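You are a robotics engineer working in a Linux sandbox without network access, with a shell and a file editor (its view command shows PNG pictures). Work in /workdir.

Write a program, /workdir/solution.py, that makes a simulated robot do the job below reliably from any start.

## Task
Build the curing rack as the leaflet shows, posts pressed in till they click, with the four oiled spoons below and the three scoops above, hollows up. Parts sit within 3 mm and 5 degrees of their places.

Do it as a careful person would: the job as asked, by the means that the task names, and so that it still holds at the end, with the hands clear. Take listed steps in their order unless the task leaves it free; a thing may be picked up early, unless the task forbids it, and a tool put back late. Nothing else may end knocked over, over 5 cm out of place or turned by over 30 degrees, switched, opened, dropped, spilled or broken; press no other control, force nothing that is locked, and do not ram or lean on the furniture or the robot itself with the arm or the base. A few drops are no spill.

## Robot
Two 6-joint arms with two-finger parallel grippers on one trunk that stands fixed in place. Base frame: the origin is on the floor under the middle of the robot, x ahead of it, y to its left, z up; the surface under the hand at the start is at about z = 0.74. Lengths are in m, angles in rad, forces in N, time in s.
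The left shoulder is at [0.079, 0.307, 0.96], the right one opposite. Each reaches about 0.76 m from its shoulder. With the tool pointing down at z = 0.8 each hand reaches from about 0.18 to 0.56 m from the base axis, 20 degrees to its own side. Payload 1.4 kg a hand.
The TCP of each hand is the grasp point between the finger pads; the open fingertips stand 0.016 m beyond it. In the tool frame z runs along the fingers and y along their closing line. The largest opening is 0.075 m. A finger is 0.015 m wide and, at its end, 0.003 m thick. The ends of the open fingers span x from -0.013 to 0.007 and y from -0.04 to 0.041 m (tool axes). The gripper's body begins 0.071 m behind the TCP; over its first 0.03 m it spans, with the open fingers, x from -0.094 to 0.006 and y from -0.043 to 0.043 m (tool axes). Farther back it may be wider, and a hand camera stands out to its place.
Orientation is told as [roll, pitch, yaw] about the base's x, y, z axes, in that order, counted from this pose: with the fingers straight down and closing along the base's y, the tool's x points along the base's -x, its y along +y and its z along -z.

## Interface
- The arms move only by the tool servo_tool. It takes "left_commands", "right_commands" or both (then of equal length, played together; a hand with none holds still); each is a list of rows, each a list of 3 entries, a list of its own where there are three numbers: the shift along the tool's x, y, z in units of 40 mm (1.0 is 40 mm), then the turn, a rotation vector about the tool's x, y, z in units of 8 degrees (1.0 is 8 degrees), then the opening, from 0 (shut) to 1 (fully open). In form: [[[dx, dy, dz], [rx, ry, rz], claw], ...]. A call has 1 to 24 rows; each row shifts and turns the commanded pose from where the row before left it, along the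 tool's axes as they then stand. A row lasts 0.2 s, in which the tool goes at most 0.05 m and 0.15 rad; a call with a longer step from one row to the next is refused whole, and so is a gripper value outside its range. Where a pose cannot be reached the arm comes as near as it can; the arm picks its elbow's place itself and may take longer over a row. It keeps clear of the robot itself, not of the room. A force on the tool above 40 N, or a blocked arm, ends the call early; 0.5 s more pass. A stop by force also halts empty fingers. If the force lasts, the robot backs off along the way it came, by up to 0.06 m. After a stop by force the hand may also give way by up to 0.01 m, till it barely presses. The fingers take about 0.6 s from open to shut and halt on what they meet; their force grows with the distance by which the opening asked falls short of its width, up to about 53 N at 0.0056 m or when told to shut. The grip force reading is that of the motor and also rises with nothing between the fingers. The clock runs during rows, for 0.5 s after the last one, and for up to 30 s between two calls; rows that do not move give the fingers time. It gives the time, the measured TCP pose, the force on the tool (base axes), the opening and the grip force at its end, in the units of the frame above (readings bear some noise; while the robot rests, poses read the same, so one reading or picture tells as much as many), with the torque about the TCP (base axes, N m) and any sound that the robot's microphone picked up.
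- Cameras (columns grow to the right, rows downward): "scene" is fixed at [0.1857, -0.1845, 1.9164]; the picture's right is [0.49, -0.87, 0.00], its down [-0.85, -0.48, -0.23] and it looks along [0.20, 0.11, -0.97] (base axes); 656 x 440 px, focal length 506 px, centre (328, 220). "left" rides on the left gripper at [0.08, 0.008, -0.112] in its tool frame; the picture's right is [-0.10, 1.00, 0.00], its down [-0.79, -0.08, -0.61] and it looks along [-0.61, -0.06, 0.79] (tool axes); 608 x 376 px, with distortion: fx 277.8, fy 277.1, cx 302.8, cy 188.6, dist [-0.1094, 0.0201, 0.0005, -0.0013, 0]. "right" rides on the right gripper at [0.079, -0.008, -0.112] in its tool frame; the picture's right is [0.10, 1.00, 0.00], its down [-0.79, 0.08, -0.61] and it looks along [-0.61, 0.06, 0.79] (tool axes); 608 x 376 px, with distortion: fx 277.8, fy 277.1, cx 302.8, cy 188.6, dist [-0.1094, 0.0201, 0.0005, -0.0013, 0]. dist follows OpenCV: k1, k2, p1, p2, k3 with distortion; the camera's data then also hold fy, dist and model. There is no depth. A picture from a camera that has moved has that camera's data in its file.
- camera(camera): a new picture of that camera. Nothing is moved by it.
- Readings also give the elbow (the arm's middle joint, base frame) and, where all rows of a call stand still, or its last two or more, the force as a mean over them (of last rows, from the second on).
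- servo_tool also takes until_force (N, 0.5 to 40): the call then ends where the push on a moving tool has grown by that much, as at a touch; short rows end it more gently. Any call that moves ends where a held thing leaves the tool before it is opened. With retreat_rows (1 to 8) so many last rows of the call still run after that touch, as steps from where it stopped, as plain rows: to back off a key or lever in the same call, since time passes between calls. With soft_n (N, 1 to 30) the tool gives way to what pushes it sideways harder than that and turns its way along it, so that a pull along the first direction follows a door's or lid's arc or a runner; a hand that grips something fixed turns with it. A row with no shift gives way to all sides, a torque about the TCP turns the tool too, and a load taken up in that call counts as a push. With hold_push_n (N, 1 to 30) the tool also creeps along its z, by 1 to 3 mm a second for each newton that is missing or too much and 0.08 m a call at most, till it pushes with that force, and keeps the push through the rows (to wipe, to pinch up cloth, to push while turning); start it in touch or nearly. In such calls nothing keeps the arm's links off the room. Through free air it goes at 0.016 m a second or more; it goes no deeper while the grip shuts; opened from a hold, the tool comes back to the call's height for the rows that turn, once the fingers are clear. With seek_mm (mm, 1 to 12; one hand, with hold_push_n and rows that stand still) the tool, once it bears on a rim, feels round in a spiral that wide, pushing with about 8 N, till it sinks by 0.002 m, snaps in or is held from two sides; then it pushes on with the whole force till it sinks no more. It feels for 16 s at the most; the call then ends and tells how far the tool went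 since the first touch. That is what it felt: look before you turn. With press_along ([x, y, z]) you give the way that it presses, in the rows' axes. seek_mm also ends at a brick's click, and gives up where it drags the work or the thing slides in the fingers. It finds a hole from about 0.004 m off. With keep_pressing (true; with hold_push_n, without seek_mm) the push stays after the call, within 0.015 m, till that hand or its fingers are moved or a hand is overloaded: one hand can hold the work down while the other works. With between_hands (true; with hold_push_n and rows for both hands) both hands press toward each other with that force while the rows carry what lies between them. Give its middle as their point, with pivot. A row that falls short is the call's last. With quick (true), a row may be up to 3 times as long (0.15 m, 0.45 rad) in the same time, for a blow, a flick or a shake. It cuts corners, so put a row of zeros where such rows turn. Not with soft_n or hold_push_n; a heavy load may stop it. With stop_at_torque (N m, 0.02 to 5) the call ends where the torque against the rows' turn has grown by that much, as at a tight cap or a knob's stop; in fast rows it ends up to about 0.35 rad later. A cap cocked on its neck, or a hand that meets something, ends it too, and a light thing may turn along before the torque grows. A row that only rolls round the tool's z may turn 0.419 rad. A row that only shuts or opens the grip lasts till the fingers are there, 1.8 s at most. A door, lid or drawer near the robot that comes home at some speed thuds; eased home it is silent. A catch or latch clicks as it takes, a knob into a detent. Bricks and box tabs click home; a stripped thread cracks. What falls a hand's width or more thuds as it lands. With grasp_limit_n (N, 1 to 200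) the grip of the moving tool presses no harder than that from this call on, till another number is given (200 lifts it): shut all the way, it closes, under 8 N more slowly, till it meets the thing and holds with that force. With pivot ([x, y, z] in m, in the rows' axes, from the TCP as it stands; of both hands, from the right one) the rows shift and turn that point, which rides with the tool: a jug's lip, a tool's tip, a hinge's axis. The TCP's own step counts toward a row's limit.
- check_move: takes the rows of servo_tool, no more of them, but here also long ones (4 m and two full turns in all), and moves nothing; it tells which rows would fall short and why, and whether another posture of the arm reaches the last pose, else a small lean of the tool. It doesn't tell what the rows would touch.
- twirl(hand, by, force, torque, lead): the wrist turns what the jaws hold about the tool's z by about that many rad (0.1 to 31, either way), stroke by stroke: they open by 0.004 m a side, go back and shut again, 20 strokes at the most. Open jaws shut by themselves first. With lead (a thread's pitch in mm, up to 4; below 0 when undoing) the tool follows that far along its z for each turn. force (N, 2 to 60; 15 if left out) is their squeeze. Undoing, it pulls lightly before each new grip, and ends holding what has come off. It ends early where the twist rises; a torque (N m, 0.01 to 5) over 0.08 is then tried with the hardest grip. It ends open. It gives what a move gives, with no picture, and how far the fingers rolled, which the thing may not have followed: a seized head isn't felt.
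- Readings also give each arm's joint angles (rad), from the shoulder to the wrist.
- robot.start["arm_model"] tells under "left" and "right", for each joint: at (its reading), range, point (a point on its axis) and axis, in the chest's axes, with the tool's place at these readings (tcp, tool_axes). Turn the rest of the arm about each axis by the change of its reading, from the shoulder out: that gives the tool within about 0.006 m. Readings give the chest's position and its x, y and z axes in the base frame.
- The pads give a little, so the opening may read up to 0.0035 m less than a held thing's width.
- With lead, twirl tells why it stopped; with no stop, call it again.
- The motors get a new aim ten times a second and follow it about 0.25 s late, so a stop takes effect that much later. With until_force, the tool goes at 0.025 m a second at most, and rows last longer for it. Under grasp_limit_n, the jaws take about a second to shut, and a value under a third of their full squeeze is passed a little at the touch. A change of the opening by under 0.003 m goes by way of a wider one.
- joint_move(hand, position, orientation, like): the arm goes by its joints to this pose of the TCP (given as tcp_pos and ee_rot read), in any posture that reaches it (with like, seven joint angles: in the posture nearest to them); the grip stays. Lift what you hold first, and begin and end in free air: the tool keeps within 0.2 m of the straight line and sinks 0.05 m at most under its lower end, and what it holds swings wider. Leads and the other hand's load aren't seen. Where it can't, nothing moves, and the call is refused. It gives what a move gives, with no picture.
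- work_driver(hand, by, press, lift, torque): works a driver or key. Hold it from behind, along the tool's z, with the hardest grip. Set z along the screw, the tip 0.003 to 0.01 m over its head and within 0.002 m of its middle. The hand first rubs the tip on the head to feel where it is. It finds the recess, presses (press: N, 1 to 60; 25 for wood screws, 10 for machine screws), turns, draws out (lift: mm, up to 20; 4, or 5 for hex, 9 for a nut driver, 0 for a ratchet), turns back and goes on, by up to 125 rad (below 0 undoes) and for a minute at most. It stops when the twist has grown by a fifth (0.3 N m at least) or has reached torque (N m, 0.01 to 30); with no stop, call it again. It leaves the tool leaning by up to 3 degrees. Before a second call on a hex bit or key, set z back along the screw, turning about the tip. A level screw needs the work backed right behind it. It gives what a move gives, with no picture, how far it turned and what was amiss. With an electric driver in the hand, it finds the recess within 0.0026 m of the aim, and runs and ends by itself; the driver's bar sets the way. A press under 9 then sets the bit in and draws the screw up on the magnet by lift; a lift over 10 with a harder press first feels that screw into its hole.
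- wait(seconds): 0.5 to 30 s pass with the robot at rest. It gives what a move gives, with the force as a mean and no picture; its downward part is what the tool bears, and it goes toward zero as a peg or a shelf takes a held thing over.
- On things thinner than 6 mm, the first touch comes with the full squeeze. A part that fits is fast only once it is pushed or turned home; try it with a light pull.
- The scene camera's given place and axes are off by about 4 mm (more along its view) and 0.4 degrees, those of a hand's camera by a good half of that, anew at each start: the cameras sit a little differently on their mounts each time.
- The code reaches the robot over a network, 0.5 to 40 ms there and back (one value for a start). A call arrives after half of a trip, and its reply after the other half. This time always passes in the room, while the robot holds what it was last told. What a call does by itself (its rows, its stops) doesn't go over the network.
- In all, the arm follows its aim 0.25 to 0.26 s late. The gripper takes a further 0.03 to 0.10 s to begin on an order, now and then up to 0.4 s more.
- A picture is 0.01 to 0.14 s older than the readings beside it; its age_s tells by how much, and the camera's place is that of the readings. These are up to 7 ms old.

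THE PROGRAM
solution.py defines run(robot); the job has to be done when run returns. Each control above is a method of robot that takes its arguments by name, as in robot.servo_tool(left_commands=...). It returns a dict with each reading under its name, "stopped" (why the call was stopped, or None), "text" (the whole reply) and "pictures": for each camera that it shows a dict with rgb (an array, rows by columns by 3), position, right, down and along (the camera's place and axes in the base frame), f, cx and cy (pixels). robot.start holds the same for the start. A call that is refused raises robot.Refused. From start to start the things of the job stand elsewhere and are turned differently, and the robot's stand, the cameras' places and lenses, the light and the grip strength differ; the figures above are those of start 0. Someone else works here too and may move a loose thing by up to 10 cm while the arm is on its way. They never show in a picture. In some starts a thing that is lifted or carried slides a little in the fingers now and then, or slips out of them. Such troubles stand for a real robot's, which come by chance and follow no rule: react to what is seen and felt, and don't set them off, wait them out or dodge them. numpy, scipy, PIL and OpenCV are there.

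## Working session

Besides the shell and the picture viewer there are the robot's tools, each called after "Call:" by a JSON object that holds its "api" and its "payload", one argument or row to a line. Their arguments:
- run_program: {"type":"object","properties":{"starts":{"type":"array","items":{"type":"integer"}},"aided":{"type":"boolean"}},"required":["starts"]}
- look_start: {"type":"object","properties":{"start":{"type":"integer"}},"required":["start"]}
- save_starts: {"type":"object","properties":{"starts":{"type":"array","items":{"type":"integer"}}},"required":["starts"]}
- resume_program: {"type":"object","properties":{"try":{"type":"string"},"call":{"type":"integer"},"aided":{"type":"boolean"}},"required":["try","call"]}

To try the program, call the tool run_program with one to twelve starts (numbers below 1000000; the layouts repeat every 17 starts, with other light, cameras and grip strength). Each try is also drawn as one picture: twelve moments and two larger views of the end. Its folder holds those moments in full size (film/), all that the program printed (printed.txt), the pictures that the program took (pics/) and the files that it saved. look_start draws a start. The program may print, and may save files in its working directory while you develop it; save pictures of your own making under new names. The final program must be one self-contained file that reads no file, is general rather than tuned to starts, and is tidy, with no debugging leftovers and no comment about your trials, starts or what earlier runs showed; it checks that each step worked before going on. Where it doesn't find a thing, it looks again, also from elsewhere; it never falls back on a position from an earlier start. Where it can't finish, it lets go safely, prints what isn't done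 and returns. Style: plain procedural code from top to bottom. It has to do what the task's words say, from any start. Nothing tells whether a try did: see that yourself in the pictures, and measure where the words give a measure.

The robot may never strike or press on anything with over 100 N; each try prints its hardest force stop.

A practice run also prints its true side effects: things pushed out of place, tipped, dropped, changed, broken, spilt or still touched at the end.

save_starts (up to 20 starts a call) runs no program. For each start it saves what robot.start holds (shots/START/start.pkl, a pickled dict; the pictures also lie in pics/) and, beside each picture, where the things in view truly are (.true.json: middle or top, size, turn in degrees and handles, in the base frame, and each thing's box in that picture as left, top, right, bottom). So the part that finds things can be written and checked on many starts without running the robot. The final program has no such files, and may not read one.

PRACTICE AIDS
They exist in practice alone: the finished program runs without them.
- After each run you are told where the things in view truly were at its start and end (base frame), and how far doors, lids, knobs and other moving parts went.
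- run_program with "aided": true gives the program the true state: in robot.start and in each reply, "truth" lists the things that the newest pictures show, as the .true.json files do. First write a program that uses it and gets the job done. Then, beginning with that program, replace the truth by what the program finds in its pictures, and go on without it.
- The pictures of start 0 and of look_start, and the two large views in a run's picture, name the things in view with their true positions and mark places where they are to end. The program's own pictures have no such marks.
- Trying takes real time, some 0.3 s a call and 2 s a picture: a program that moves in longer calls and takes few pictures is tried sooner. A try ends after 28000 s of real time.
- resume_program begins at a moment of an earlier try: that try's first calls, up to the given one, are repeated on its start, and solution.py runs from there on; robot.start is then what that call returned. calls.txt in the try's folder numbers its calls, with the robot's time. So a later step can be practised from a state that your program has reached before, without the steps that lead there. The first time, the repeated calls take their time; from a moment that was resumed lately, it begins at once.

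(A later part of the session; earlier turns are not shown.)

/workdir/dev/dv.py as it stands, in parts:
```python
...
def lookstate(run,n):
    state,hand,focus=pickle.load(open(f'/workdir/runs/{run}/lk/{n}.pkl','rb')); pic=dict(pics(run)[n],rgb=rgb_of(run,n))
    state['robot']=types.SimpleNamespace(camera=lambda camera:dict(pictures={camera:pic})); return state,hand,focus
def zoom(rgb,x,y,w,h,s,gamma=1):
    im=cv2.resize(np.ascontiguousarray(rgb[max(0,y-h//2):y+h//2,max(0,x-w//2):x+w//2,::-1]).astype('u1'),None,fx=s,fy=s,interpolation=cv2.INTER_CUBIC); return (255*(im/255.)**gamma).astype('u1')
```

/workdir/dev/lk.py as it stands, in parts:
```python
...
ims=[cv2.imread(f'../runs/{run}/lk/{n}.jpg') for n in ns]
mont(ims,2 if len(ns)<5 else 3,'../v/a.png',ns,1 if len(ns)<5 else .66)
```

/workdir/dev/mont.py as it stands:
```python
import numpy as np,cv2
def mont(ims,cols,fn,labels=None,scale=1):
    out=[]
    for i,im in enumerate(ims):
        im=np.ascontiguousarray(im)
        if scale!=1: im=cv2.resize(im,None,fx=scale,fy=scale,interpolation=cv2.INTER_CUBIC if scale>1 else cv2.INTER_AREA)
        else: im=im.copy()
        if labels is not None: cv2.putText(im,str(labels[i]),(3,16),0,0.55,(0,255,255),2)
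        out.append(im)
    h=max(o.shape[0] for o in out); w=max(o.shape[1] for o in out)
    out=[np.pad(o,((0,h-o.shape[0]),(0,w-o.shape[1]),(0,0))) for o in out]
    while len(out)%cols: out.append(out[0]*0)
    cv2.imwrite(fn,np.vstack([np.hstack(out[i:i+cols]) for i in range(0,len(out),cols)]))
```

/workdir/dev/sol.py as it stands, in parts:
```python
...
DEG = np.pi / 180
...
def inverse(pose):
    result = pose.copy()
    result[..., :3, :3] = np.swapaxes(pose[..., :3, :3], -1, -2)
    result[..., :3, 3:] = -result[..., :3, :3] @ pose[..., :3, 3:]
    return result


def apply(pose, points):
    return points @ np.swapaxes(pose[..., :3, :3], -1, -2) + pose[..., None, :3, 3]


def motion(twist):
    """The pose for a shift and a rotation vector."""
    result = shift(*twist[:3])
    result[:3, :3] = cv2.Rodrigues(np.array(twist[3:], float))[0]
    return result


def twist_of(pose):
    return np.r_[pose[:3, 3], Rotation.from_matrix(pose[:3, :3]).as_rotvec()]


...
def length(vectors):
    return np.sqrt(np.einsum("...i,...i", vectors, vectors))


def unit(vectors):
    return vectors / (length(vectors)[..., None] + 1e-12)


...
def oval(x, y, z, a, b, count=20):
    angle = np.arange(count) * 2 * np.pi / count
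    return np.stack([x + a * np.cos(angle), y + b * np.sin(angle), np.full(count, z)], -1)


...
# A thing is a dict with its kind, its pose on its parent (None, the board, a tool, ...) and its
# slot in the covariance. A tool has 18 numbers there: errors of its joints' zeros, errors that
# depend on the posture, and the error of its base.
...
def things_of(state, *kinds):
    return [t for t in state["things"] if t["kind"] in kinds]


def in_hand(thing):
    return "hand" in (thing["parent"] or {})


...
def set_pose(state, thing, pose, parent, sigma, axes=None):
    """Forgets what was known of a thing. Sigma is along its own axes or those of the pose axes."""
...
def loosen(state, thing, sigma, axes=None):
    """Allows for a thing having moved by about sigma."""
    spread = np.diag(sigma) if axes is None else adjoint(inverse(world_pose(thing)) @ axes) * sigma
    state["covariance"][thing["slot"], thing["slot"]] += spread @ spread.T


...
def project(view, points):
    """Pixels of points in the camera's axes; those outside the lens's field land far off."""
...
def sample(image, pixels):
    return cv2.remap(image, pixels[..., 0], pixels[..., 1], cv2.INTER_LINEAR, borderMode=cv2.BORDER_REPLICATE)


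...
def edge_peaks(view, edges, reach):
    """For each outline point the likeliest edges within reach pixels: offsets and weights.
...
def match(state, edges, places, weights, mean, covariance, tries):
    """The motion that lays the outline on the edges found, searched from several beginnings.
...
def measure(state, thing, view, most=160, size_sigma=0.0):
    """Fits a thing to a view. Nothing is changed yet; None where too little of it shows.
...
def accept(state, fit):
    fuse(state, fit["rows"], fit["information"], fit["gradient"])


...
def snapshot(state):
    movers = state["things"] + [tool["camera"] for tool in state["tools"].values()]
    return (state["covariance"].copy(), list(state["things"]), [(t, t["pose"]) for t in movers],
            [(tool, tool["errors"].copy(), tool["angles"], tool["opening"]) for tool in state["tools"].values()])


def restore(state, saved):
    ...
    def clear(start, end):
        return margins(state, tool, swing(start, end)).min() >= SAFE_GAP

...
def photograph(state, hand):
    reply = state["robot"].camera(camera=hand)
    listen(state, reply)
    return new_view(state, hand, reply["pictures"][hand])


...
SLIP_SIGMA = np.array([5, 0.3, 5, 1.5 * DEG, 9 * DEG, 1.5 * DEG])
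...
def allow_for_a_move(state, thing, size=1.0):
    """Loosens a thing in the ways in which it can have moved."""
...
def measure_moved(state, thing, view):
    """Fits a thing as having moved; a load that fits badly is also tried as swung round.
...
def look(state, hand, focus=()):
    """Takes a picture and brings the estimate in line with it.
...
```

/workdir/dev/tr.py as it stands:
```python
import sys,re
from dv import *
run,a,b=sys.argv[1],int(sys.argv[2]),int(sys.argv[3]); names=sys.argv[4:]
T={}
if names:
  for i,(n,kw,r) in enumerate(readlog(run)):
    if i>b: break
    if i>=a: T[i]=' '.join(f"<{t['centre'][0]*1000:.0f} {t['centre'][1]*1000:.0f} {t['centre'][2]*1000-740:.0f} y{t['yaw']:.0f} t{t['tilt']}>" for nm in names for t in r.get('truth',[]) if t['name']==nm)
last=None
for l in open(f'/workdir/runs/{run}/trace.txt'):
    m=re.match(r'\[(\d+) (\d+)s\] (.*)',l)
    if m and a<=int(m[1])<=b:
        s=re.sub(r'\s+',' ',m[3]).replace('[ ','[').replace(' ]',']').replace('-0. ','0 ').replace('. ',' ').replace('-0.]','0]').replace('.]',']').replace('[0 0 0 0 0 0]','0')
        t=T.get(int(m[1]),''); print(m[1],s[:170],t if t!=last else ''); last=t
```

View /workdir/v/a.png

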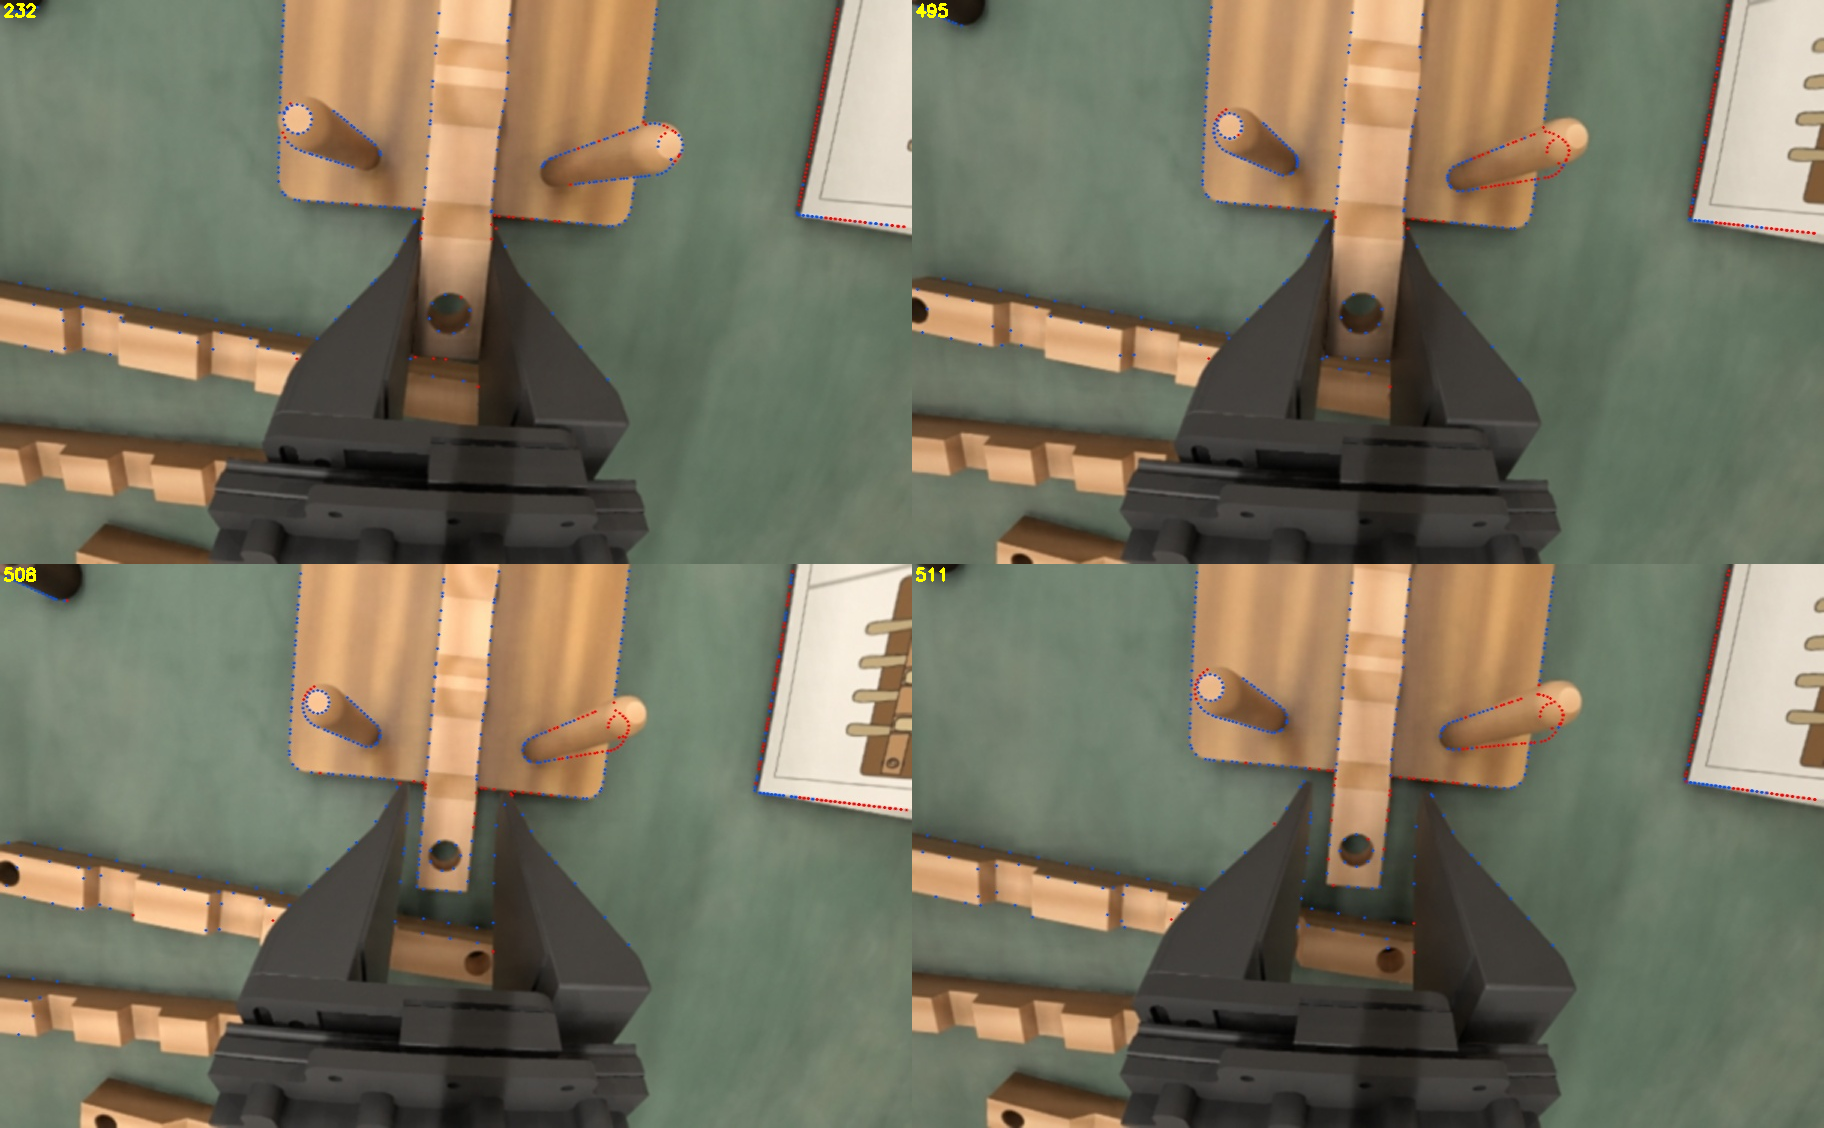

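```bash
cd /workdir/dev; python tr.py 015_start63 127 167 | cut -c1-200; cat > lean.py <<'E'
from dv import *
run=sys.argv[1]
for n in map(int,sys.argv[2:]):
    state,hand,focus=lookstate(run,n); v=look(state,hand,focus); out=[]
    for t in things_of(state,'post'):
        if t['parent'] is state['board']:
            sv=snapshot(state); loosen(state,t,np.array([.2,.2,1,3*DEG,3*DEG,0])); f=measure(state,t,v)
            if f and f['shown']>60:
                accept(state,f); P=t['pose']; out.append(f"{P[:3,3].round(1)} top{(P[:3,2]*100)[:2].round(1)} s{f['support']:.2f}")
            restore(state,sv)
    print(n,*out)
E
python lean.py 015_start63 167 170 199 220 224 227 232 495 508 511 514 790 791 1093 1428 2>&1 | tail -20
```

```text
127  look right tool [0.7 -1.4 0.9 0.2 0.1 0.1] post [0.1 0 0.2 0.1 0.5 0] board [0 -0.3 0 0 0 0.1] 
127  put True post board [-122 -39 5] off [0.6 0.5] fast 
127 PLAN post [122 39 5] right at [420 -473 86.7] tilt 20 pinch [0 0 76] w 12.0 cost 1.2 direct  
129  travel right [420 -473 135.3] True err [-0.5 0.3 1.5] 
130  look right tool [1.1 -0.7 0.5 0 0.1 0.4] post [0 0 0.3 -0.1 -0.3 0] 
131  slide [420.8 -473.2 130.7] err [1.7 1.4 0.4] [-0.2 -0.1 0] F [-6.5 2.9 -0.2] 
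132  slide [420.8 -473.2 87.1] err [1.4 0.5 0.8] [0.1 -0.3 -0.6] F [0.3 -0.1 2.8] 
133  look right tool [-0.2 -0.5 -0.3 0 -0.1 0.2] post [0 -0.1 0.1 0 0 0] 
133  settle [1.2 0 1.1] -> [1.2 0 1.1] [-0.3 -0.3 0.3] n 0 e1.84 
134  claw 0 -> 10.3 
135  slide [422.1 -473.4 91.3] err [0.8 -0.6 -1.8] [0 -0.2 -0.2] F [-1.2 0.7 -2.1] 
136  slide [422.1 -473.4 122.5] err [2.4 -0.9 -3] [0 -0.4 -0.5] F [0.3 0.2 -3.2] 
137  look right tool [0.5 -0.1 0.8 0.1 0.1 0] post [-0.4 0 0.1 0 0.3 0] 
137  pick True 
139  travel right [561.5 -151.9 114.3] True err [0.5 0 -1] 
140  look right tool [-1 0.6 0 0.1 -0.1 -0.1] post [3.6 0.2 0.1 0.1 -2.2 0] board [0.1 0.2 0 0 0 0] 
144  settle [3.1 3.9 9.4] -> [-0.3 0 -0.5] [0.6 0.4 -0.1] n 4 e0.86 
145  look right tool [-0.6 1.1 0.4 -0.1 0 -0.1] post [0.1 0 0 0 0 0] board [0.1 0 0 0 0 0] 
146  settle [-0.6 1.5 -0.7] -> [-0.1 0.1 -0.4] [0.7 0.4 -0.1] n 1 e0.85 
147  look right tool [0.2 0.1 0.2 0 0 0] post [0.1 0 0 0 0 0] board 0 
147  line_up True 
148  lower [-0.3 0.2 11.3] -> [-4.1 -1.1 5.6] [0.5 1 -0.2] F [3.3 1.6 9.5] 
149  look right tool [-1.1 0.6 -0.9 0 -0.1 -0.1] post 0 board 0 
149  feel 10.9 of 13 [-4.3 1.8 10.9 1 0.4 -0.3] 
150  look right tool [-0.9 0.4 -0.5 0 -0.1 -0.1] 
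151  slide [562 -152.1 99.5] err [-2 0 1.3] [-0.7 -0.4 0.3] F [-5.3 -1.8 1.3] 
152  slide [562 -152.1 111.5] err [-0.2 -0.8 0.7] [-0.1 -0.2 0] F [-10 -3.9 -1.1] 
153  look right tool [1.3 -1.4 0.2 0.1 0.1 0.3] post [0 0 -0.1 0 0 -0.1] board [-0.2 0 0 0 0 0] 
156  settle [-0.1 -2.7 8] -> [0.4 0.3 -0.3] [0 0.3 0] n 3 e0.81 
157  look right tool [0.1 -0.2 0.1 0 0 0] post 0 board 0 
157  line_up True 
158  lower [0.6 0.1 11.6] -> [-0.6 0.4 2.7] [-0.1 0.6 0] F [1.7 0.8 5.4] 
159  look right tool [-0.3 -1 -0.7 0.1 -0.1 0.1] post [-0.1 0 0 0 0 -0.1] board 0 
159  feel 7.3 of 13 [-0.4 0.9 7.3 0.3 0.6 0] 
159  engage True 
160  slide [561.9 -151.8 89.7] err [-0.6 0.7 2.8] [0 0.2 0] F [8.3 2 8] 
161  press [-0.9 1.4 3.3 0 0.3 0.1] F [-8.6 -1.7 10.5] 
162  HEARD snap 
162  press [-1.3 1.4 -0.2 0.2 0.4 0.1] F [1.2 -0.3 11] 
163  press [0.1 1 1.2 -0.1 0.2 0.1] F [-12.6 -4.4 0.9] 
163  plug True 
164  claw 20.3 -> 20.8 
165  slide [561.3 -150.8 91.6] err [-0.3 0.6 -2.9] [0.2 0.1 -0.2] F [-5.6 -1.7 -1.9] 
166  slide [561.3 -150.8 129.7] err [1.1 0.7 -4.3] [0 0.2 -0.2] F [-1.3 0.3 -2.6] 
167  look right tool [0.4 -0.9 0.7 0.1 0 0.2] post [0.2 0 0.3 0 0.9 0] board [-0.4 0.1 0.1 0 0 0.1] 
167  put True post board [122 39 5] off [1.1 0.9] fast 
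167 PLAN post [122 -39 5] right at [471.9 -475.6 87.2] tilt 10 pinch [0 0 76] w 12.0 cost 0.1 direct  
167 [121.9  39.1   4.9] top[-2.1  2.1] s0.82 [-122.    39.1    4.7] top[ 0.1 -0.3] s0.95 [-122.2  -39.     4.9] top[-0.7  1.7] s0.87
170
199 [122.1 -39.    5.1] top[-0.1  0.6] s0.76 [122.1  39.    5.2] top[-1.7  1.9] s0.73
220 [122.  -39.1   5. ] top[0.1 1.7] s0.76 [122.   39.2   5.1] top[-2.4  2.2] s0.67
224 [122.1 -39.    4.5] top[-0.4  1.5] s0.75 [122.1  39.2   5.4] top[-2.5  2.1] s0.68
227 [122.  -39.1   5.4] top[-0.4  1.6] s0.63 [122.1  39.1   5.2] top[-2.5  1.9] s0.67
232 [122.  -39.1   4.7] top[-0.5  1.3] s0.79 [122.1  39.2   5.3] top[-2.7  2.2] s0.70
495 [122.2 -39.4   5. ] top[-0.2  1.4] s0.78 [122.2  39.2   5.4] top[-7.  7.] s0.76
508 [122.2 -39.4   5.1] top[-0.4  1.3] s0.80 [122.2  39.2   5.3] top[-7.2  7. ] s0.70
511 [122.2 -39.3   4.7] top[-0.5  1.3] s0.77 [122.2  39.2   5.4] top[-7.   6.4] s0.68
514 [122.1 -39.3   5.6] top[-0.4  1.4] s0.64 [122.2  39.2   5.4] top[-6.8  6. ] s0.73
Traceback (most recent call last):
  File "/workdir/dev/lean.py", line 4, in <module>
    state,hand,focus=lookstate(run,n); v=look(state,hand,focus); out=[]
                     ~~~~~~~~~^^^^^^^
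  File "/workdir/dev/dv.py", line 94, in lookstate
    state,hand,focus=pickle.load(open(f'/workdir/runs/{run}/lk/{n}.pkl','rb')); pic=dict(pics(run)[n],rgb=rgb_of(run,n))
                                 ~~~~^^^^^^^^^^^^^^^^^^^^^^^^^^^^^^^^^^^^^^^^
FileNotFoundError: [Errno 2] No such file or directory: '/workdir/runs/015_start63/lk/790.pkl'
```

```bash
cd /workdir/dev; cat > lean2.py <<'E'
from dv import *
import re
for run in sys.argv[1:]:
    L=open(f'../runs/{run}/trace.txt').read().split('\n')
    looks=[int(re.match(r'\[(\d+)',l)[1]) for l in L if ' look ' in l]
    steps=[int(re.match(r'\[(\d+)',l)[1]) for l in L if 'STEP' in l]+[10**6]*8
    print(run)
    for a,b,name in ((0,steps[0]+12,'posts'),(steps[2],steps[3],'spoons')):
        res={}
        for n in [n for n in looks if a<=n<=b][::1 if a==0 else 2]:
            state,hand,focus=lookstate(run,n); v=look(state,hand,focus)
            for t in things_of(state,'post'):
                if t['parent'] is state['board'] and t['fast']:
                    sv=snapshot(state); loosen(state,t,np.array([.2,.2,.5,3*DEG,3*DEG,0])); f=measure(state,t,v)
                    if f and f['shown']>80 and f['support']>.6:
                        accept(state,f); P=t['pose']; res.setdefault(tuple(np.sign(P[:2,3]).astype(int).tolist()),[]).append((P[:3,2]*100)[:2])
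                    restore(state,sv)
        print(' ',name,*[f"{k}: {np.median(x,0).round(1)}±{(1.5*np.median(abs(x-np.median(x,0)),0)).round(1)} n{len(x)}" for k,x in sorted(res.items())],flush=True)
E
python lean2.py 015_start55 015_start66 015_start53 015_start56 > o.txt 2>&1 & python lean2.py 015_start57 015_start64 015_start63 015_start58 > o1.txt 2>&1; wait; cat o.txt o1.txt
```

```text
015_start55
  posts (-1, -1): [-0.   0.1]±[0.6 0.2] n28 (-1, 1): [-2.1  0.3]±[0.1 0.2] n14 (1, -1): [1.2 1.3]±[0.6 0.3] n2 (1, 1): [-0.3  0.5]±[0.2 0.2] n6
  spoons (-1, -1): [-0.5 -1. ]±[0.2 0.3] n11 (-1, 1): [-1.5 -0.1]±[0.2 0.4] n18 (1, -1): [0.5 1. ]±[0.2 0.4] n14 (1, 1): [0.1 0.3]±[0.2 0.3] n19
015_start66
  posts (-1, -1): [-0.   1.5]±[0.1 0.1] n6 (-1, 1): [0.4 1.3]±[0.4 0.1] n11 (1, -1): [-0.5  0.6]±[0.2 0.5] n2 (1, 1): [-0.9  0.3]±[0.2 0.3] n8
  spoons (-1, -1): [ 0.5 -0.5]±[0.4 0.4] n12 (-1, 1): [0.5 1.1]±[0.3 0.2] n13 (1, -1): [0.2 0.1]±[0.4 0.3] n10 (1, 1): [-0.5  1.5]±[0.3 0.6] n12
Traceback (most recent call last):
  File "/workdir/dev/lean2.py", line 6, in <module>
    steps=[int(re.match(r'\[(\d+)',l)[1]) for l in L if 'STEP' in l]+[10**6]*8
               ~~~~~~~~~~~~~~~~~~~~~~^^^
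TypeError: 'NoneType' object is not subscriptable
015_start57
  posts (-1, -1): [-0.6  0.2]±[0.7 0.2] n24 (-1, 1): [ 1.  -0.3]±[0.7 0.5] n17 (1, -1): [-1.1  0.9]±[0.5 0.6] n2 (1, 1): [0.4 1.6]±[0.2 0.2] n23
  spoons (-1, -1): [-1.3  0.4]±[0.1 0.3] n6 (-1, 1): [ 0.8 -0.1]±[0.3 0.3] n11 (1, -1): [-1.  -0.1]±[0.2 0.2] n7 (1, 1): [0.9 1.5]±[0.1 0.7] n9
Traceback (most recent call last):
  File "/workdir/dev/lean2.py", line 6, in <module>
    steps=[int(re.match(r'\[(\d+)',l)[1]) for l in L if 'STEP' in l]+[10**6]*8
               ~~~~~~~~~~~~~~~~~~~~~~^^^
TypeError: 'NoneType' object is not subscriptable
```

```bash
cd /workdir/dev; python tr.py 015_start58 103 140 | grep -v "slide\|settle" | cut -c1-200; cat > hyp.py <<'E'
from dv import *
run=sys.argv[1]; ims=[]; L=[]
def rec(state,thing,view):
    if in_hand(thing):
        st=measure(state,thing,view); cov=state['covariance'].copy(); allow_for_a_move(state,thing); p0=thing['pose']
        print(n,'stayed',f"{st['support']:.2f} shown {st['shown']:.0f} sur {st['surprise']:.1f}",st['twist'][:3],st['twist'][3:]/DEG)
        def show(f,p,lab):
            im=zoom(view['rgb'].clip(0,255),304,150,200,300,2,.8); e=f['edges']
            pl,w=edge_peaks(view,e,3); r=e['rows']@f['twist']*0; s=(w*np.exp(-.5*(pl/.8)**2)).max(1)
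            for q,k in zip(e['pixels'],s): cv2.circle(im,tuple(int(x) for x in np.round(((q-[204,0]+.5)*2-.5)*8)),8,(255,80,0) if k>.4 else (0,0,255),-1,cv2.LINE_AA,3)
            ims.append(im); L.append(f'{n} {lab}')
        show(st,p0,'stay')
        mv,p=measure_moved(state,thing,view); print('   moved',f"{mv['support']:.2f} shown {mv['shown']:.0f} sur {mv['surprise']:.1f}",twist_of(inverse(p0)@p@motion(mv['twist']))/[1,1,1,DEG,DEG,DEG]); show(mv,p,'mv')
        state['covariance']=cov
    return R(state,thing,view)
R=sol.reconsider; sol.reconsider=rec
for n in map(int,sys.argv[2:]):
    state,hand,focus=lookstate(run,n); look(state,hand,focus)
mont(ims,4,'../v/a.png',L,1)
E
python hyp.py 015_start58 109 113 116 119; cp ../v/a.png ../v/b.png;  python hyp.py 015_start63 137 140 145 157
```

```text
103  look left tool [0.2 0.2 0.1 0 0.1 0] post [0.1 0 0.1 0.1 0.3 0] board [-0.5 0 0 0 0 0] 
103  put True post board [-122 -39 5] off [0.3 0.3] fast 
103 PLAN post [122 39 5] left at [255.3 -209.5 86.4] tilt 30 pinch [0 0 76] w 12.0 cost 2.6 direct  
105  travel left [255.3 -209.5 135.2] True err [0.2 -0.6 0.7] 
106  look left tool [0.7 0.5 -0.5 -0.1 0.1 0.2] post [0.1 -0.1 0 0 0 0] 
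109  look left tool [0.1 0.5 -0.1 0 0 0.1] post [0.1 0 0 0 0 0] 
110  claw 0 -> 10.5 
113  look left tool [2.1 0.2 0.7 0 0.4 0.3] post [3 0 1 0 -1.6 0] 
113  pick True 
115  travel left [541.6 85.2 113.7] True err [-0.9 0.3 0.4] 
116  look left tool [-0.9 -0.4 -0.4 0.2 -0.1 -0.2] post [-17.2 1.1 1 0.8 14.8 -0.1] board [0.2 0 0 0 0 -0.1] 
124  look left tool [1.4 -0.8 -0.1 0.1 0.1 0.1] post [6.5 -0.5 0.4 -0.3 -3.5 -0.1] board [-0.1 0.1 0 0 0 0] 
135  look left tool [-0.2 -0.1 0 0 0 0] post [0.1 0 0 0 0 0] board 0 
135  line_up True 
136  lower [-0.1 0.6 10.8] -> [-2.5 2 4.2] [1.4 0.4 -0.2] F [0.8 -0.5 2.7] 
137  look left tool [-0.7 -0.8 -0.2 0.2 -0.1 -0.1] post [0.3 0 0 0 -0.1 0] board 0 
137  feel 9.4 of 13 [-0.6 3.6 9.4 1.5 -0.5 -0.1] 
137  engage True 
139  press [-1.3 2.6 6.3 0.7 0.1 -0.2] F [3.4 -3.3 11] 
140  press [-1.9 3.5 4.8 0.7 0.3 -0.2] F [2 -2.6 14.8] 
113 stayed 0.60 shown 240 sur 5.6 [ 3.03 -0.04  1.1 ] [-0.03 -1.62  0.  ]
   moved 0.61 shown 234 sur 2.1 [ 1.86 -0.01  2.26 -0.04 -0.99  0.03]
116 stayed 0.70 shown 240 sur 0.4 [0.25 0.14 0.21] [ 0.01 -0.03  0.01]
   moved 0.87 shown 147 sur 2.7 [-17.11   1.16   0.85   0.77  14.81  -0.07]
137 stayed 0.62 shown 165 sur 0.3 [-0.45 -0.01  0.13] [ 0.01  0.3  -0.03]
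   moved 0.72 shown 165 sur 0.1 [ 3.5   0.29  0.42  0.23 -2.27 -0.12]
140 stayed 0.68 shown 213 sur 3.0 [3.58 0.18 0.12] [ 0.14 -2.16 -0.03]
   moved 0.69 shown 210 sur 0.1 [ 4.09  0.3  -0.25  0.23 -2.11 -0.08]
145 stayed 0.69 shown 204 sur 0.2 [ 0.04 -0.04 -0.04] [-0.01  0.   -0.02]
   moved 0.68 shown 81 sur 2.4 [-28.46  -1.28   3.16  -0.87  22.3    0.02]
157 stayed 0.69 shown 204 sur 0.2 [ 0.06 -0.05 -0.06] [-0.01  0.03 -0.05]
   moved 0.68 shown 213 sur 1.8 [ 0.9   0.05 -1.28 -0.04  0.7  -0.1 ]Traceback (most recent call last):
  File "/workdir/dev/hyp.py", line 18, in <module>
    state,hand,focus=lookstate(run,n); look(state,hand,focus)
                     ~~~~~~~~~^^^^^^^
  File "/workdir/dev/dv.py", line 94, in lookstate
    state,hand,focus=pickle.load(open(f'/workdir/runs/{run}/lk/{n}.pkl','rb')); pic=dict(pics(run)[n],rgb=rgb_of(run,n))
                                 ~~~~^^^^^^^^^^^^^^^^^^^^^^^^^^^^^^^^^^^^^^^^
FileNotFoundError: [Errno 2] No such file or directory: '/workdir/runs/015_start58/lk/119.pkl'
```

```bash
cd /workdir/dev; python hyp.py 015_start58 113 116 >/dev/null; cp ../v/a.png ../v/b.png;  python hyp.py 015_start63 137 140 >/dev/null; python -c "
import cv2,numpy as np
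cv2.imwrite('../v/a.png',np.vstack([cv2.imread('../v/b.png'),cv2.imread('../v/a.png')]))"
```

```text
(no output)
```

View /workdir/v/a.png

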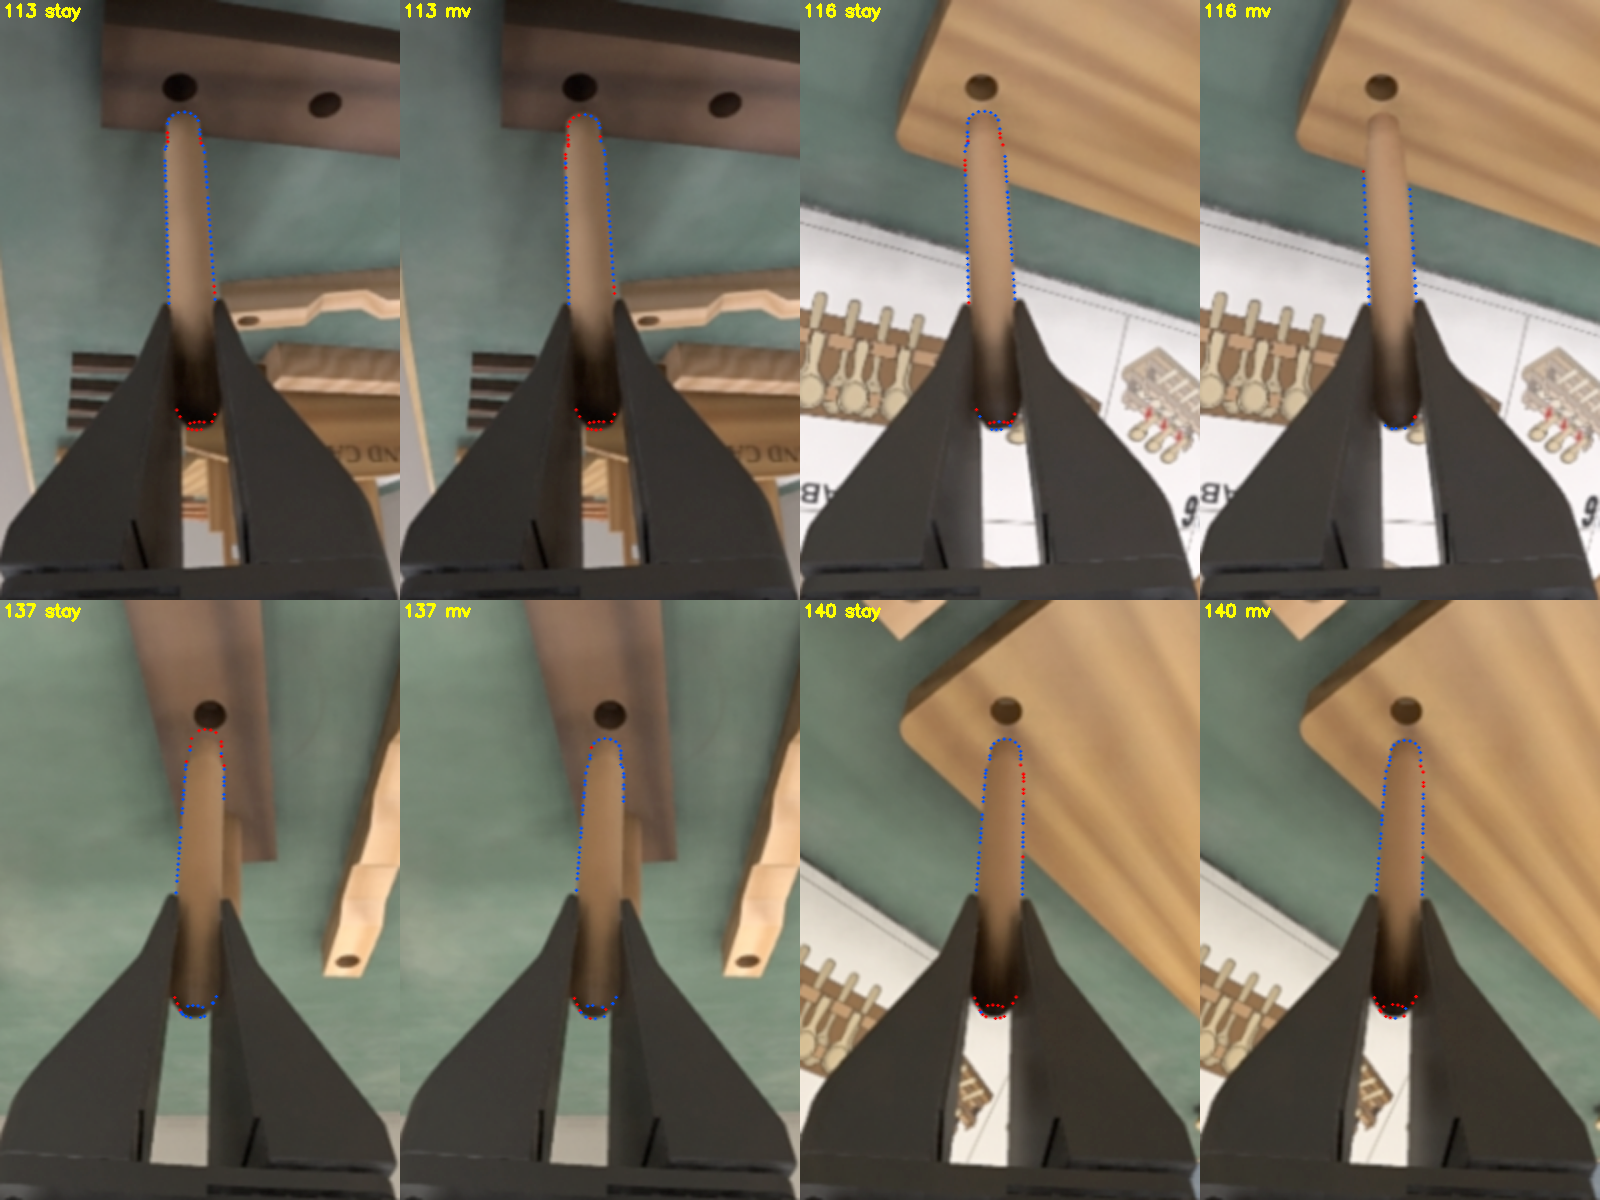

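```bash
cd /workdir/dev; cat > pfoot.py <<'E'
from dv import *
import re
for run in sys.argv[1:]:
    L=[l for l in open(f'../runs/{run}/trace.txt') if re.match(r'\[\d+',l)]
    for i,l in enumerate(L):
        if 'STEP' in l: break
        if 'pick True' in l:
            n0=int(re.match(r'\[(\d+)',l)[1]); n1=[int(re.match(r'\[(\d+)',x)[1]) for x in L[i:] if ' look ' in x][0]
            s0,hand,_=lookstate(run,n0); prior=s0['tools'][hand]['held']['pose']; out=[]
            for n in (n0,n1):
                state,hand,focus=lookstate(run,n); T=state['tools'][hand]; t=T['held']; v=photograph(state,hand); cam=T['camera']['pose']
                set_pose(state,t,T['pose']@prior,T,np.array([.3,.3,4,.3*DEG,.3*DEG,0])+[0,.3,0,0,0,0]); f=measure(state,t,v)
                e=f['edges']; pl,w=edge_peaks(v,e,3); foot=e['points'][:,2]<2; top=e['points'][:,2]>95
                out.append(f"dz {f['twist'][2]:.1f} s{f['support']:.2f}")
                set_pose(state,t,T['pose']@prior,T,np.array([.3,.3,.3,.3*DEG,.3*DEG,0])); loosen(state,t,SLIP_SIGMA*[.6,1,.6,.5,.4,.5],T['pose']); f=measure(state,t,v)
                P=prior@motion(f['twist']); d=twist_of(P@inverse(prior)); ax=prior[:3,2]
                out.append(f"free: pitch {d[4]/DEG:.1f} foot {(inverse(prior)@P)[:3,3].round(1)} s{f['support']:.2f} |")
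            print(run[-2:],n0,f"tilt {np.degrees(np.arctan2(prior[0,2],-prior[2,2])):.0f}",*out,flush=True)
E
python pfoot.py 015_start55 015_start66 015_start53 015_start56 > o.txt 2>&1 & python pfoot.py 015_start57 015_start64 015_start63 015_start58 > o1.txt 2>&1; wait; cat o.txt o1.txt
```

```text
55 47 tilt -40 dz 2.0 s0.77 free: pitch -1.5 foot [ 3.   0.1 -0.3] s0.81 | dz 2.1 s0.69 free: pitch -1.3 foot [ 2.7  0.2 -0.2] s0.69 |
55 93 tilt -20 dz 0.4 s0.73 free: pitch -0.8 foot [1.5 0.1 0.3] s0.76 | dz 0.6 s0.69 free: pitch -0.7 foot [ 1.  -0.   0.7] s0.68 |
55 147 tilt -20 dz 0.1 s0.68 free: pitch -0.9 foot [1.1 0.2 0.2] s0.71 | dz 2.1 s0.71 free: pitch -1.2 foot [ 1.2 -0.   0.4] s0.70 |
55 192 tilt -10 dz 0.1 s0.64 free: pitch -1.4 foot [ 2.1 -0.1  0.3] s0.62 | dz 0.1 s0.66 free: pitch -0.5 foot [ 0.8 -0.1  0.1] s0.65 |
66 47 tilt -30 dz 1.9 s0.67 free: pitch -0.5 foot [ 1.  -0.   1.4] s0.66 | dz 1.5 s0.63 free: pitch -1.4 foot [ 2.3  0.2 -0.1] s0.65 |
66 76 tilt -30 dz 1.1 s0.56 free: pitch -0.5 foot [1.1 0.5 0.9] s0.55 | dz 1.1 s0.67 free: pitch -0.6 foot [1.2 0.6 0.6] s0.69 |
66 116 tilt -20 dz -0.5 s0.73 free: pitch -1.1 foot [ 1.7 -0.3 -0.4] s0.84 | dz -0.2 s0.49 free: pitch -0.8 foot [ 1.3 -0.  -0.3] s0.53 |
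66 152 tilt -10 dz -0.2 s0.73 free: pitch -0.3 foot [ 0.5  0.2 -0.3] s0.74 | dz -0.1 s0.81 free: pitch -0.2 foot [ 0.5 -0.  -0.3] s0.81 |
53 48 tilt -65 dz 1.2 s0.19 free: pitch -2.0 foot [ 4.  -0.   0.1] s0.21 | dz 1.4 s0.52 free: pitch -1.5 foot [ 3.4 -0.1  0.4] s0.53 |
53 83 tilt -40 dz 0.6 s0.70 free: pitch -1.7 foot [ 2.7  0.3 -1. ] s0.73 | dz 0.7 s0.71 free: pitch 0.1 foot [-0.1  0.   0.6] s0.69 |
53 111 tilt -10 dz 0.9 s0.56 free: pitch -1.0 foot [2.1 0.1 0.2] s0.59 | dz 1.1 s0.68 free: pitch -1.1 foot [ 1.9 -0.1  0.6] s0.73 |
53 287 tilt -10 dz 0.7 s0.59 free: pitch -0.7 foot [1.5 0.2 0.5] s0.62 | dz 0.7 s0.50 free: pitch -0.6 foot [ 1.7 -0.2  0.2] s0.56 |
56 46 tilt -40 dz 2.9 s0.76 free: pitch -1.4 foot [ 2.8 -0.2  0.6] s0.78 | dz 2.8 s0.83 free: pitch -1.9 foot [ 3.2 -0.2  0.3] s0.86 |
56 86 tilt -40 dz 1.0 s0.81 free: pitch -1.2 foot [ 2.1 -0.4 -0.6] s0.78 | dz 1.4 s0.74 free: pitch -1.7 foot [ 2.8 -0.  -0.9] s0.74 |
56 117 tilt -20 dz 2.2 s0.70 free: pitch 0.8 foot [-0.   0.2  1.3] s0.75 | dz -0.4 s0.74 free: pitch -0.9 foot [ 1.   0.3 -0.3] s0.76 |
56 229 tilt -11 dz 0.3 s0.71 free: pitch -1.0 foot [1.7 0.1 0.1] s0.74 | dz 0.3 s0.60 free: pitch -0.8 foot [ 1.5 -0.3 -0.3] s0.65 |
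57 46 tilt -50 dz 1.0 s0.58 free: pitch -1.4 foot [ 2.9  0.7 -0.4] s0.58 | dz 1.4 s0.73 free: pitch -1.9 foot [ 3.4  0.5 -0.6] s0.78 |
57 137 tilt -40 dz -0.3 s0.69 free: pitch -1.1 foot [ 2.5  0.3 -0.5] s0.72 | dz 2.7 s0.60 free: pitch -1.8 foot [3.5 0.5 0.1] s0.64 |
57 229 tilt -20 dz 0.4 s0.72 free: pitch -0.7 foot [ 1.8  0.3 -0.1] s0.77 | dz 0.2 s0.69 free: pitch -0.9 foot [1.  0.1 0.3] s0.70 |
57 278 tilt -10 dz 1.0 s0.77 free: pitch -0.7 foot [1.9 0.2 0.2] s0.78 | dz 1.0 s0.50 free: pitch -0.5 foot [ 1.9 -0.2  0. ] s0.48 |
64 46 tilt -40 dz 1.3 s0.62 free: pitch -1.9 foot [ 2.9  0.1 -0.4] s0.62 | dz 1.5 s0.73 free: pitch -2.1 foot [ 2.8  0.4 -0.4] s0.73 |
64 107 tilt -31 dz 1.4 s0.74 free: pitch -1.3 foot [ 2.7  0.6 -0.4] s0.79 | dz 2.8 s0.73 free: pitch -0.6 foot [1.1 0.3 1.2] s0.72 |
64 201 tilt -20 dz -0.3 s0.65 free: pitch -1.3 foot [ 2.2  0.7 -0.4] s0.67 | dz -0.4 s0.59 free: pitch -1.0 foot [ 1.8  0.3 -0.4] s0.66 |
64 233 tilt -10 dz -0.6 s0.61 free: pitch -0.5 foot [ 0.4  0.  -0.3] s0.63 | dz -0.7 s0.48 free: pitch -3.0 foot [ 5.4 -0.2 -0.5] s0.50 |
63 46 tilt -50 dz 3.2 s0.44 free: pitch -2.0 foot [4.1 0.1 0.2] s0.47 | dz 0.2 s0.72 free: pitch -2.0 foot [3.9 0.4 0.2] s0.79 |
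63 81 tilt -30 dz 0.2 s0.69 free: pitch -1.6 foot [ 3.5  0.5 -0.1] s0.76 | dz -0.0 s0.68 free: pitch -1.5 foot [ 3.5  0.4 -0.2] s0.70 |
63 137 tilt -20 dz 0.2 s0.60 free: pitch -2.2 foot [3.7 0.3 0.2] s0.72 | dz 0.1 s0.59 free: pitch -1.9 foot [ 3.6  0.3 -0.1] s0.70 |
63 178 tilt -11 dz -0.2 s0.60 free: pitch -0.8 foot [ 0.9  0.4 -0. ] s0.60 | dz -0.1 s0.80 free: pitch -0.4 foot [ 0.7  0.2 -0.2] s0.81 |
58 49 tilt -30 dz 1.1 s0.64 free: pitch -0.1 foot [0.1 0.1 1.1] s0.64 | dz -0.2 s0.78 free: pitch -0.8 foot [ 1.5  0.1 -0.4] s0.81 |
58 81 tilt -31 dz 2.0 s0.62 free: pitch -0.8 foot [1.4 0.3 1.6] s0.64 | dz 1.6 s0.76 free: pitch -1.0 foot [2.4 0.1 0.1] s0.77 |
58 113 tilt -30 dz 4.7 s0.56 free: pitch -0.8 foot [2.2 0.1 2.5] s0.58 | dz 4.4 s0.69 free: pitch -1.4 foot [ 3.4 -0.1  1. ] s0.72 |
```

```bash
cd /workdir/dev; python - <<'E'
from dv import *
ims=[];L=[]
for run,n in (('53',48),('57',46),('63',46),('55',47),('56',46),('64',46),('56',86),('66',47),('63',81),('55',93),('57',229),('66',152)):
    run='015_start'+run
    state,hand,focus=lookstate(run,n); T=state['tools'][hand]; t=T['held']; v=photograph(state,hand); C=inverse(T['camera']['pose'])@t['pose']
    c=project(v,apply(C,np.array([[0,0,8.]])))[0].round().astype(int); c[1]=max(c[1],20)
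    im=zoom(v['rgb'].clip(0,255),c[0],c[1],40,40,11,.7)
    for z,r in((0,3.7),(1.3,5),(13,6)):
        for q in project(v,apply(C,oval(0,0,z,r,r,24))): cv2.circle(im,tuple(int(x) for x in ((q-c+20+.5)*11-.5).round()),1,(0,0,255),-1)
    ims.append(im); L.append(f"{run[-2:]} {np.degrees(np.arctan2(t['pose'][0,2],-t['pose'][2,2])):.0f}")
mont(ims,4,'../v/a.png',L,1)
E
```

```text
(no output)
```

View /workdir/v/a.png

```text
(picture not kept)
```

```bash
cd /workdir/dev; cat > pfoot2.py <<'E'
from dv import *
import re
rows=[]
for run in ['015_start%d'%s for s in (55,66,53,56,57,64,63,58)]:
    L=[l for l in open(f'../runs/{run}/trace.txt') if re.match(r'\[\d+',l)]
    for i,l in enumerate(L):
        if 'STEP' in l: break
        if 'pick True' in l:
            n0=int(re.match(r'\[(\d+)',l)[1]); n1=[int(re.match(r'\[(\d+)',x)[1]) for x in L[i:] if ' look ' in x][0]
            s0,hand,_=lookstate(run,n0); prior=s0['tools'][hand]['held']['pose']
            for n in (n0,n1):
                state,hand,focus=lookstate(run,n); T=state['tools'][hand]; v=photograph(state,hand); C=inverse(T['camera']['pose'])@prior
                eye=inverse(C)[:3,3]; d=unit(eye*[1,1,0])
                zs=np.arange(-3,9,.1); prof=0
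                for s in (-1,0,1):
                    P=d*4.9+np.cross(d,[0,0,1])*s+zs[:,None]*[0,0,1]
                    prof=prof+sample(v['rgb'],project(v,apply(C,P))[None])[0]/3
                g=length(prof[4:]-prof[:-4]); k=g.argmax()
                rows.append((np.degrees(np.arctan2(length(eye[:2]),eye[2])),zs[k+2],g[k]))
    dv_P=__import__('dv')._P; dv_P.clear()
R=np.array(rows); R=R[R[:,2]>2.5]; R=R[R[:,0].argsort()]
for a,b in ((20,33),(33,40),(40,47),(47,55),(55,80)):
    s=R[(R[:,0]>=a)&(R[:,0]<b)]; print(a,b,len(s),np.median(s[:,1]).round(1),np.sort(s[:,1]).round(1))
E
python pfoot2.py
```

```text
20 33 16 3.3 [-0.4  1.7  2.1  2.3  2.4  2.7  2.7  3.2  3.3  3.8  3.8  4.4  5.1  5.3  5.4  5.9]
33 40 14 1.0 [-2.8 -2.8 -2.8 -2.7 -1.6  0.4  0.5  1.4  2.5  2.7  3.   3.   3.6  4.2]
40 47 14 2.0 [-2.8 -2.8 -2.1 -1.1 -0.1  1.5  1.7  2.2  2.5  2.5  3.1  3.5  5.2  5.2]
47 55 11 2.6 [-2.8 -2.8 -2.8  1.6  1.9  2.6  2.6  3.5  3.5  3.7  4.2]
55 80 6 2.2 [0.8 1.8 2.  2.4 2.5 3.7]
```

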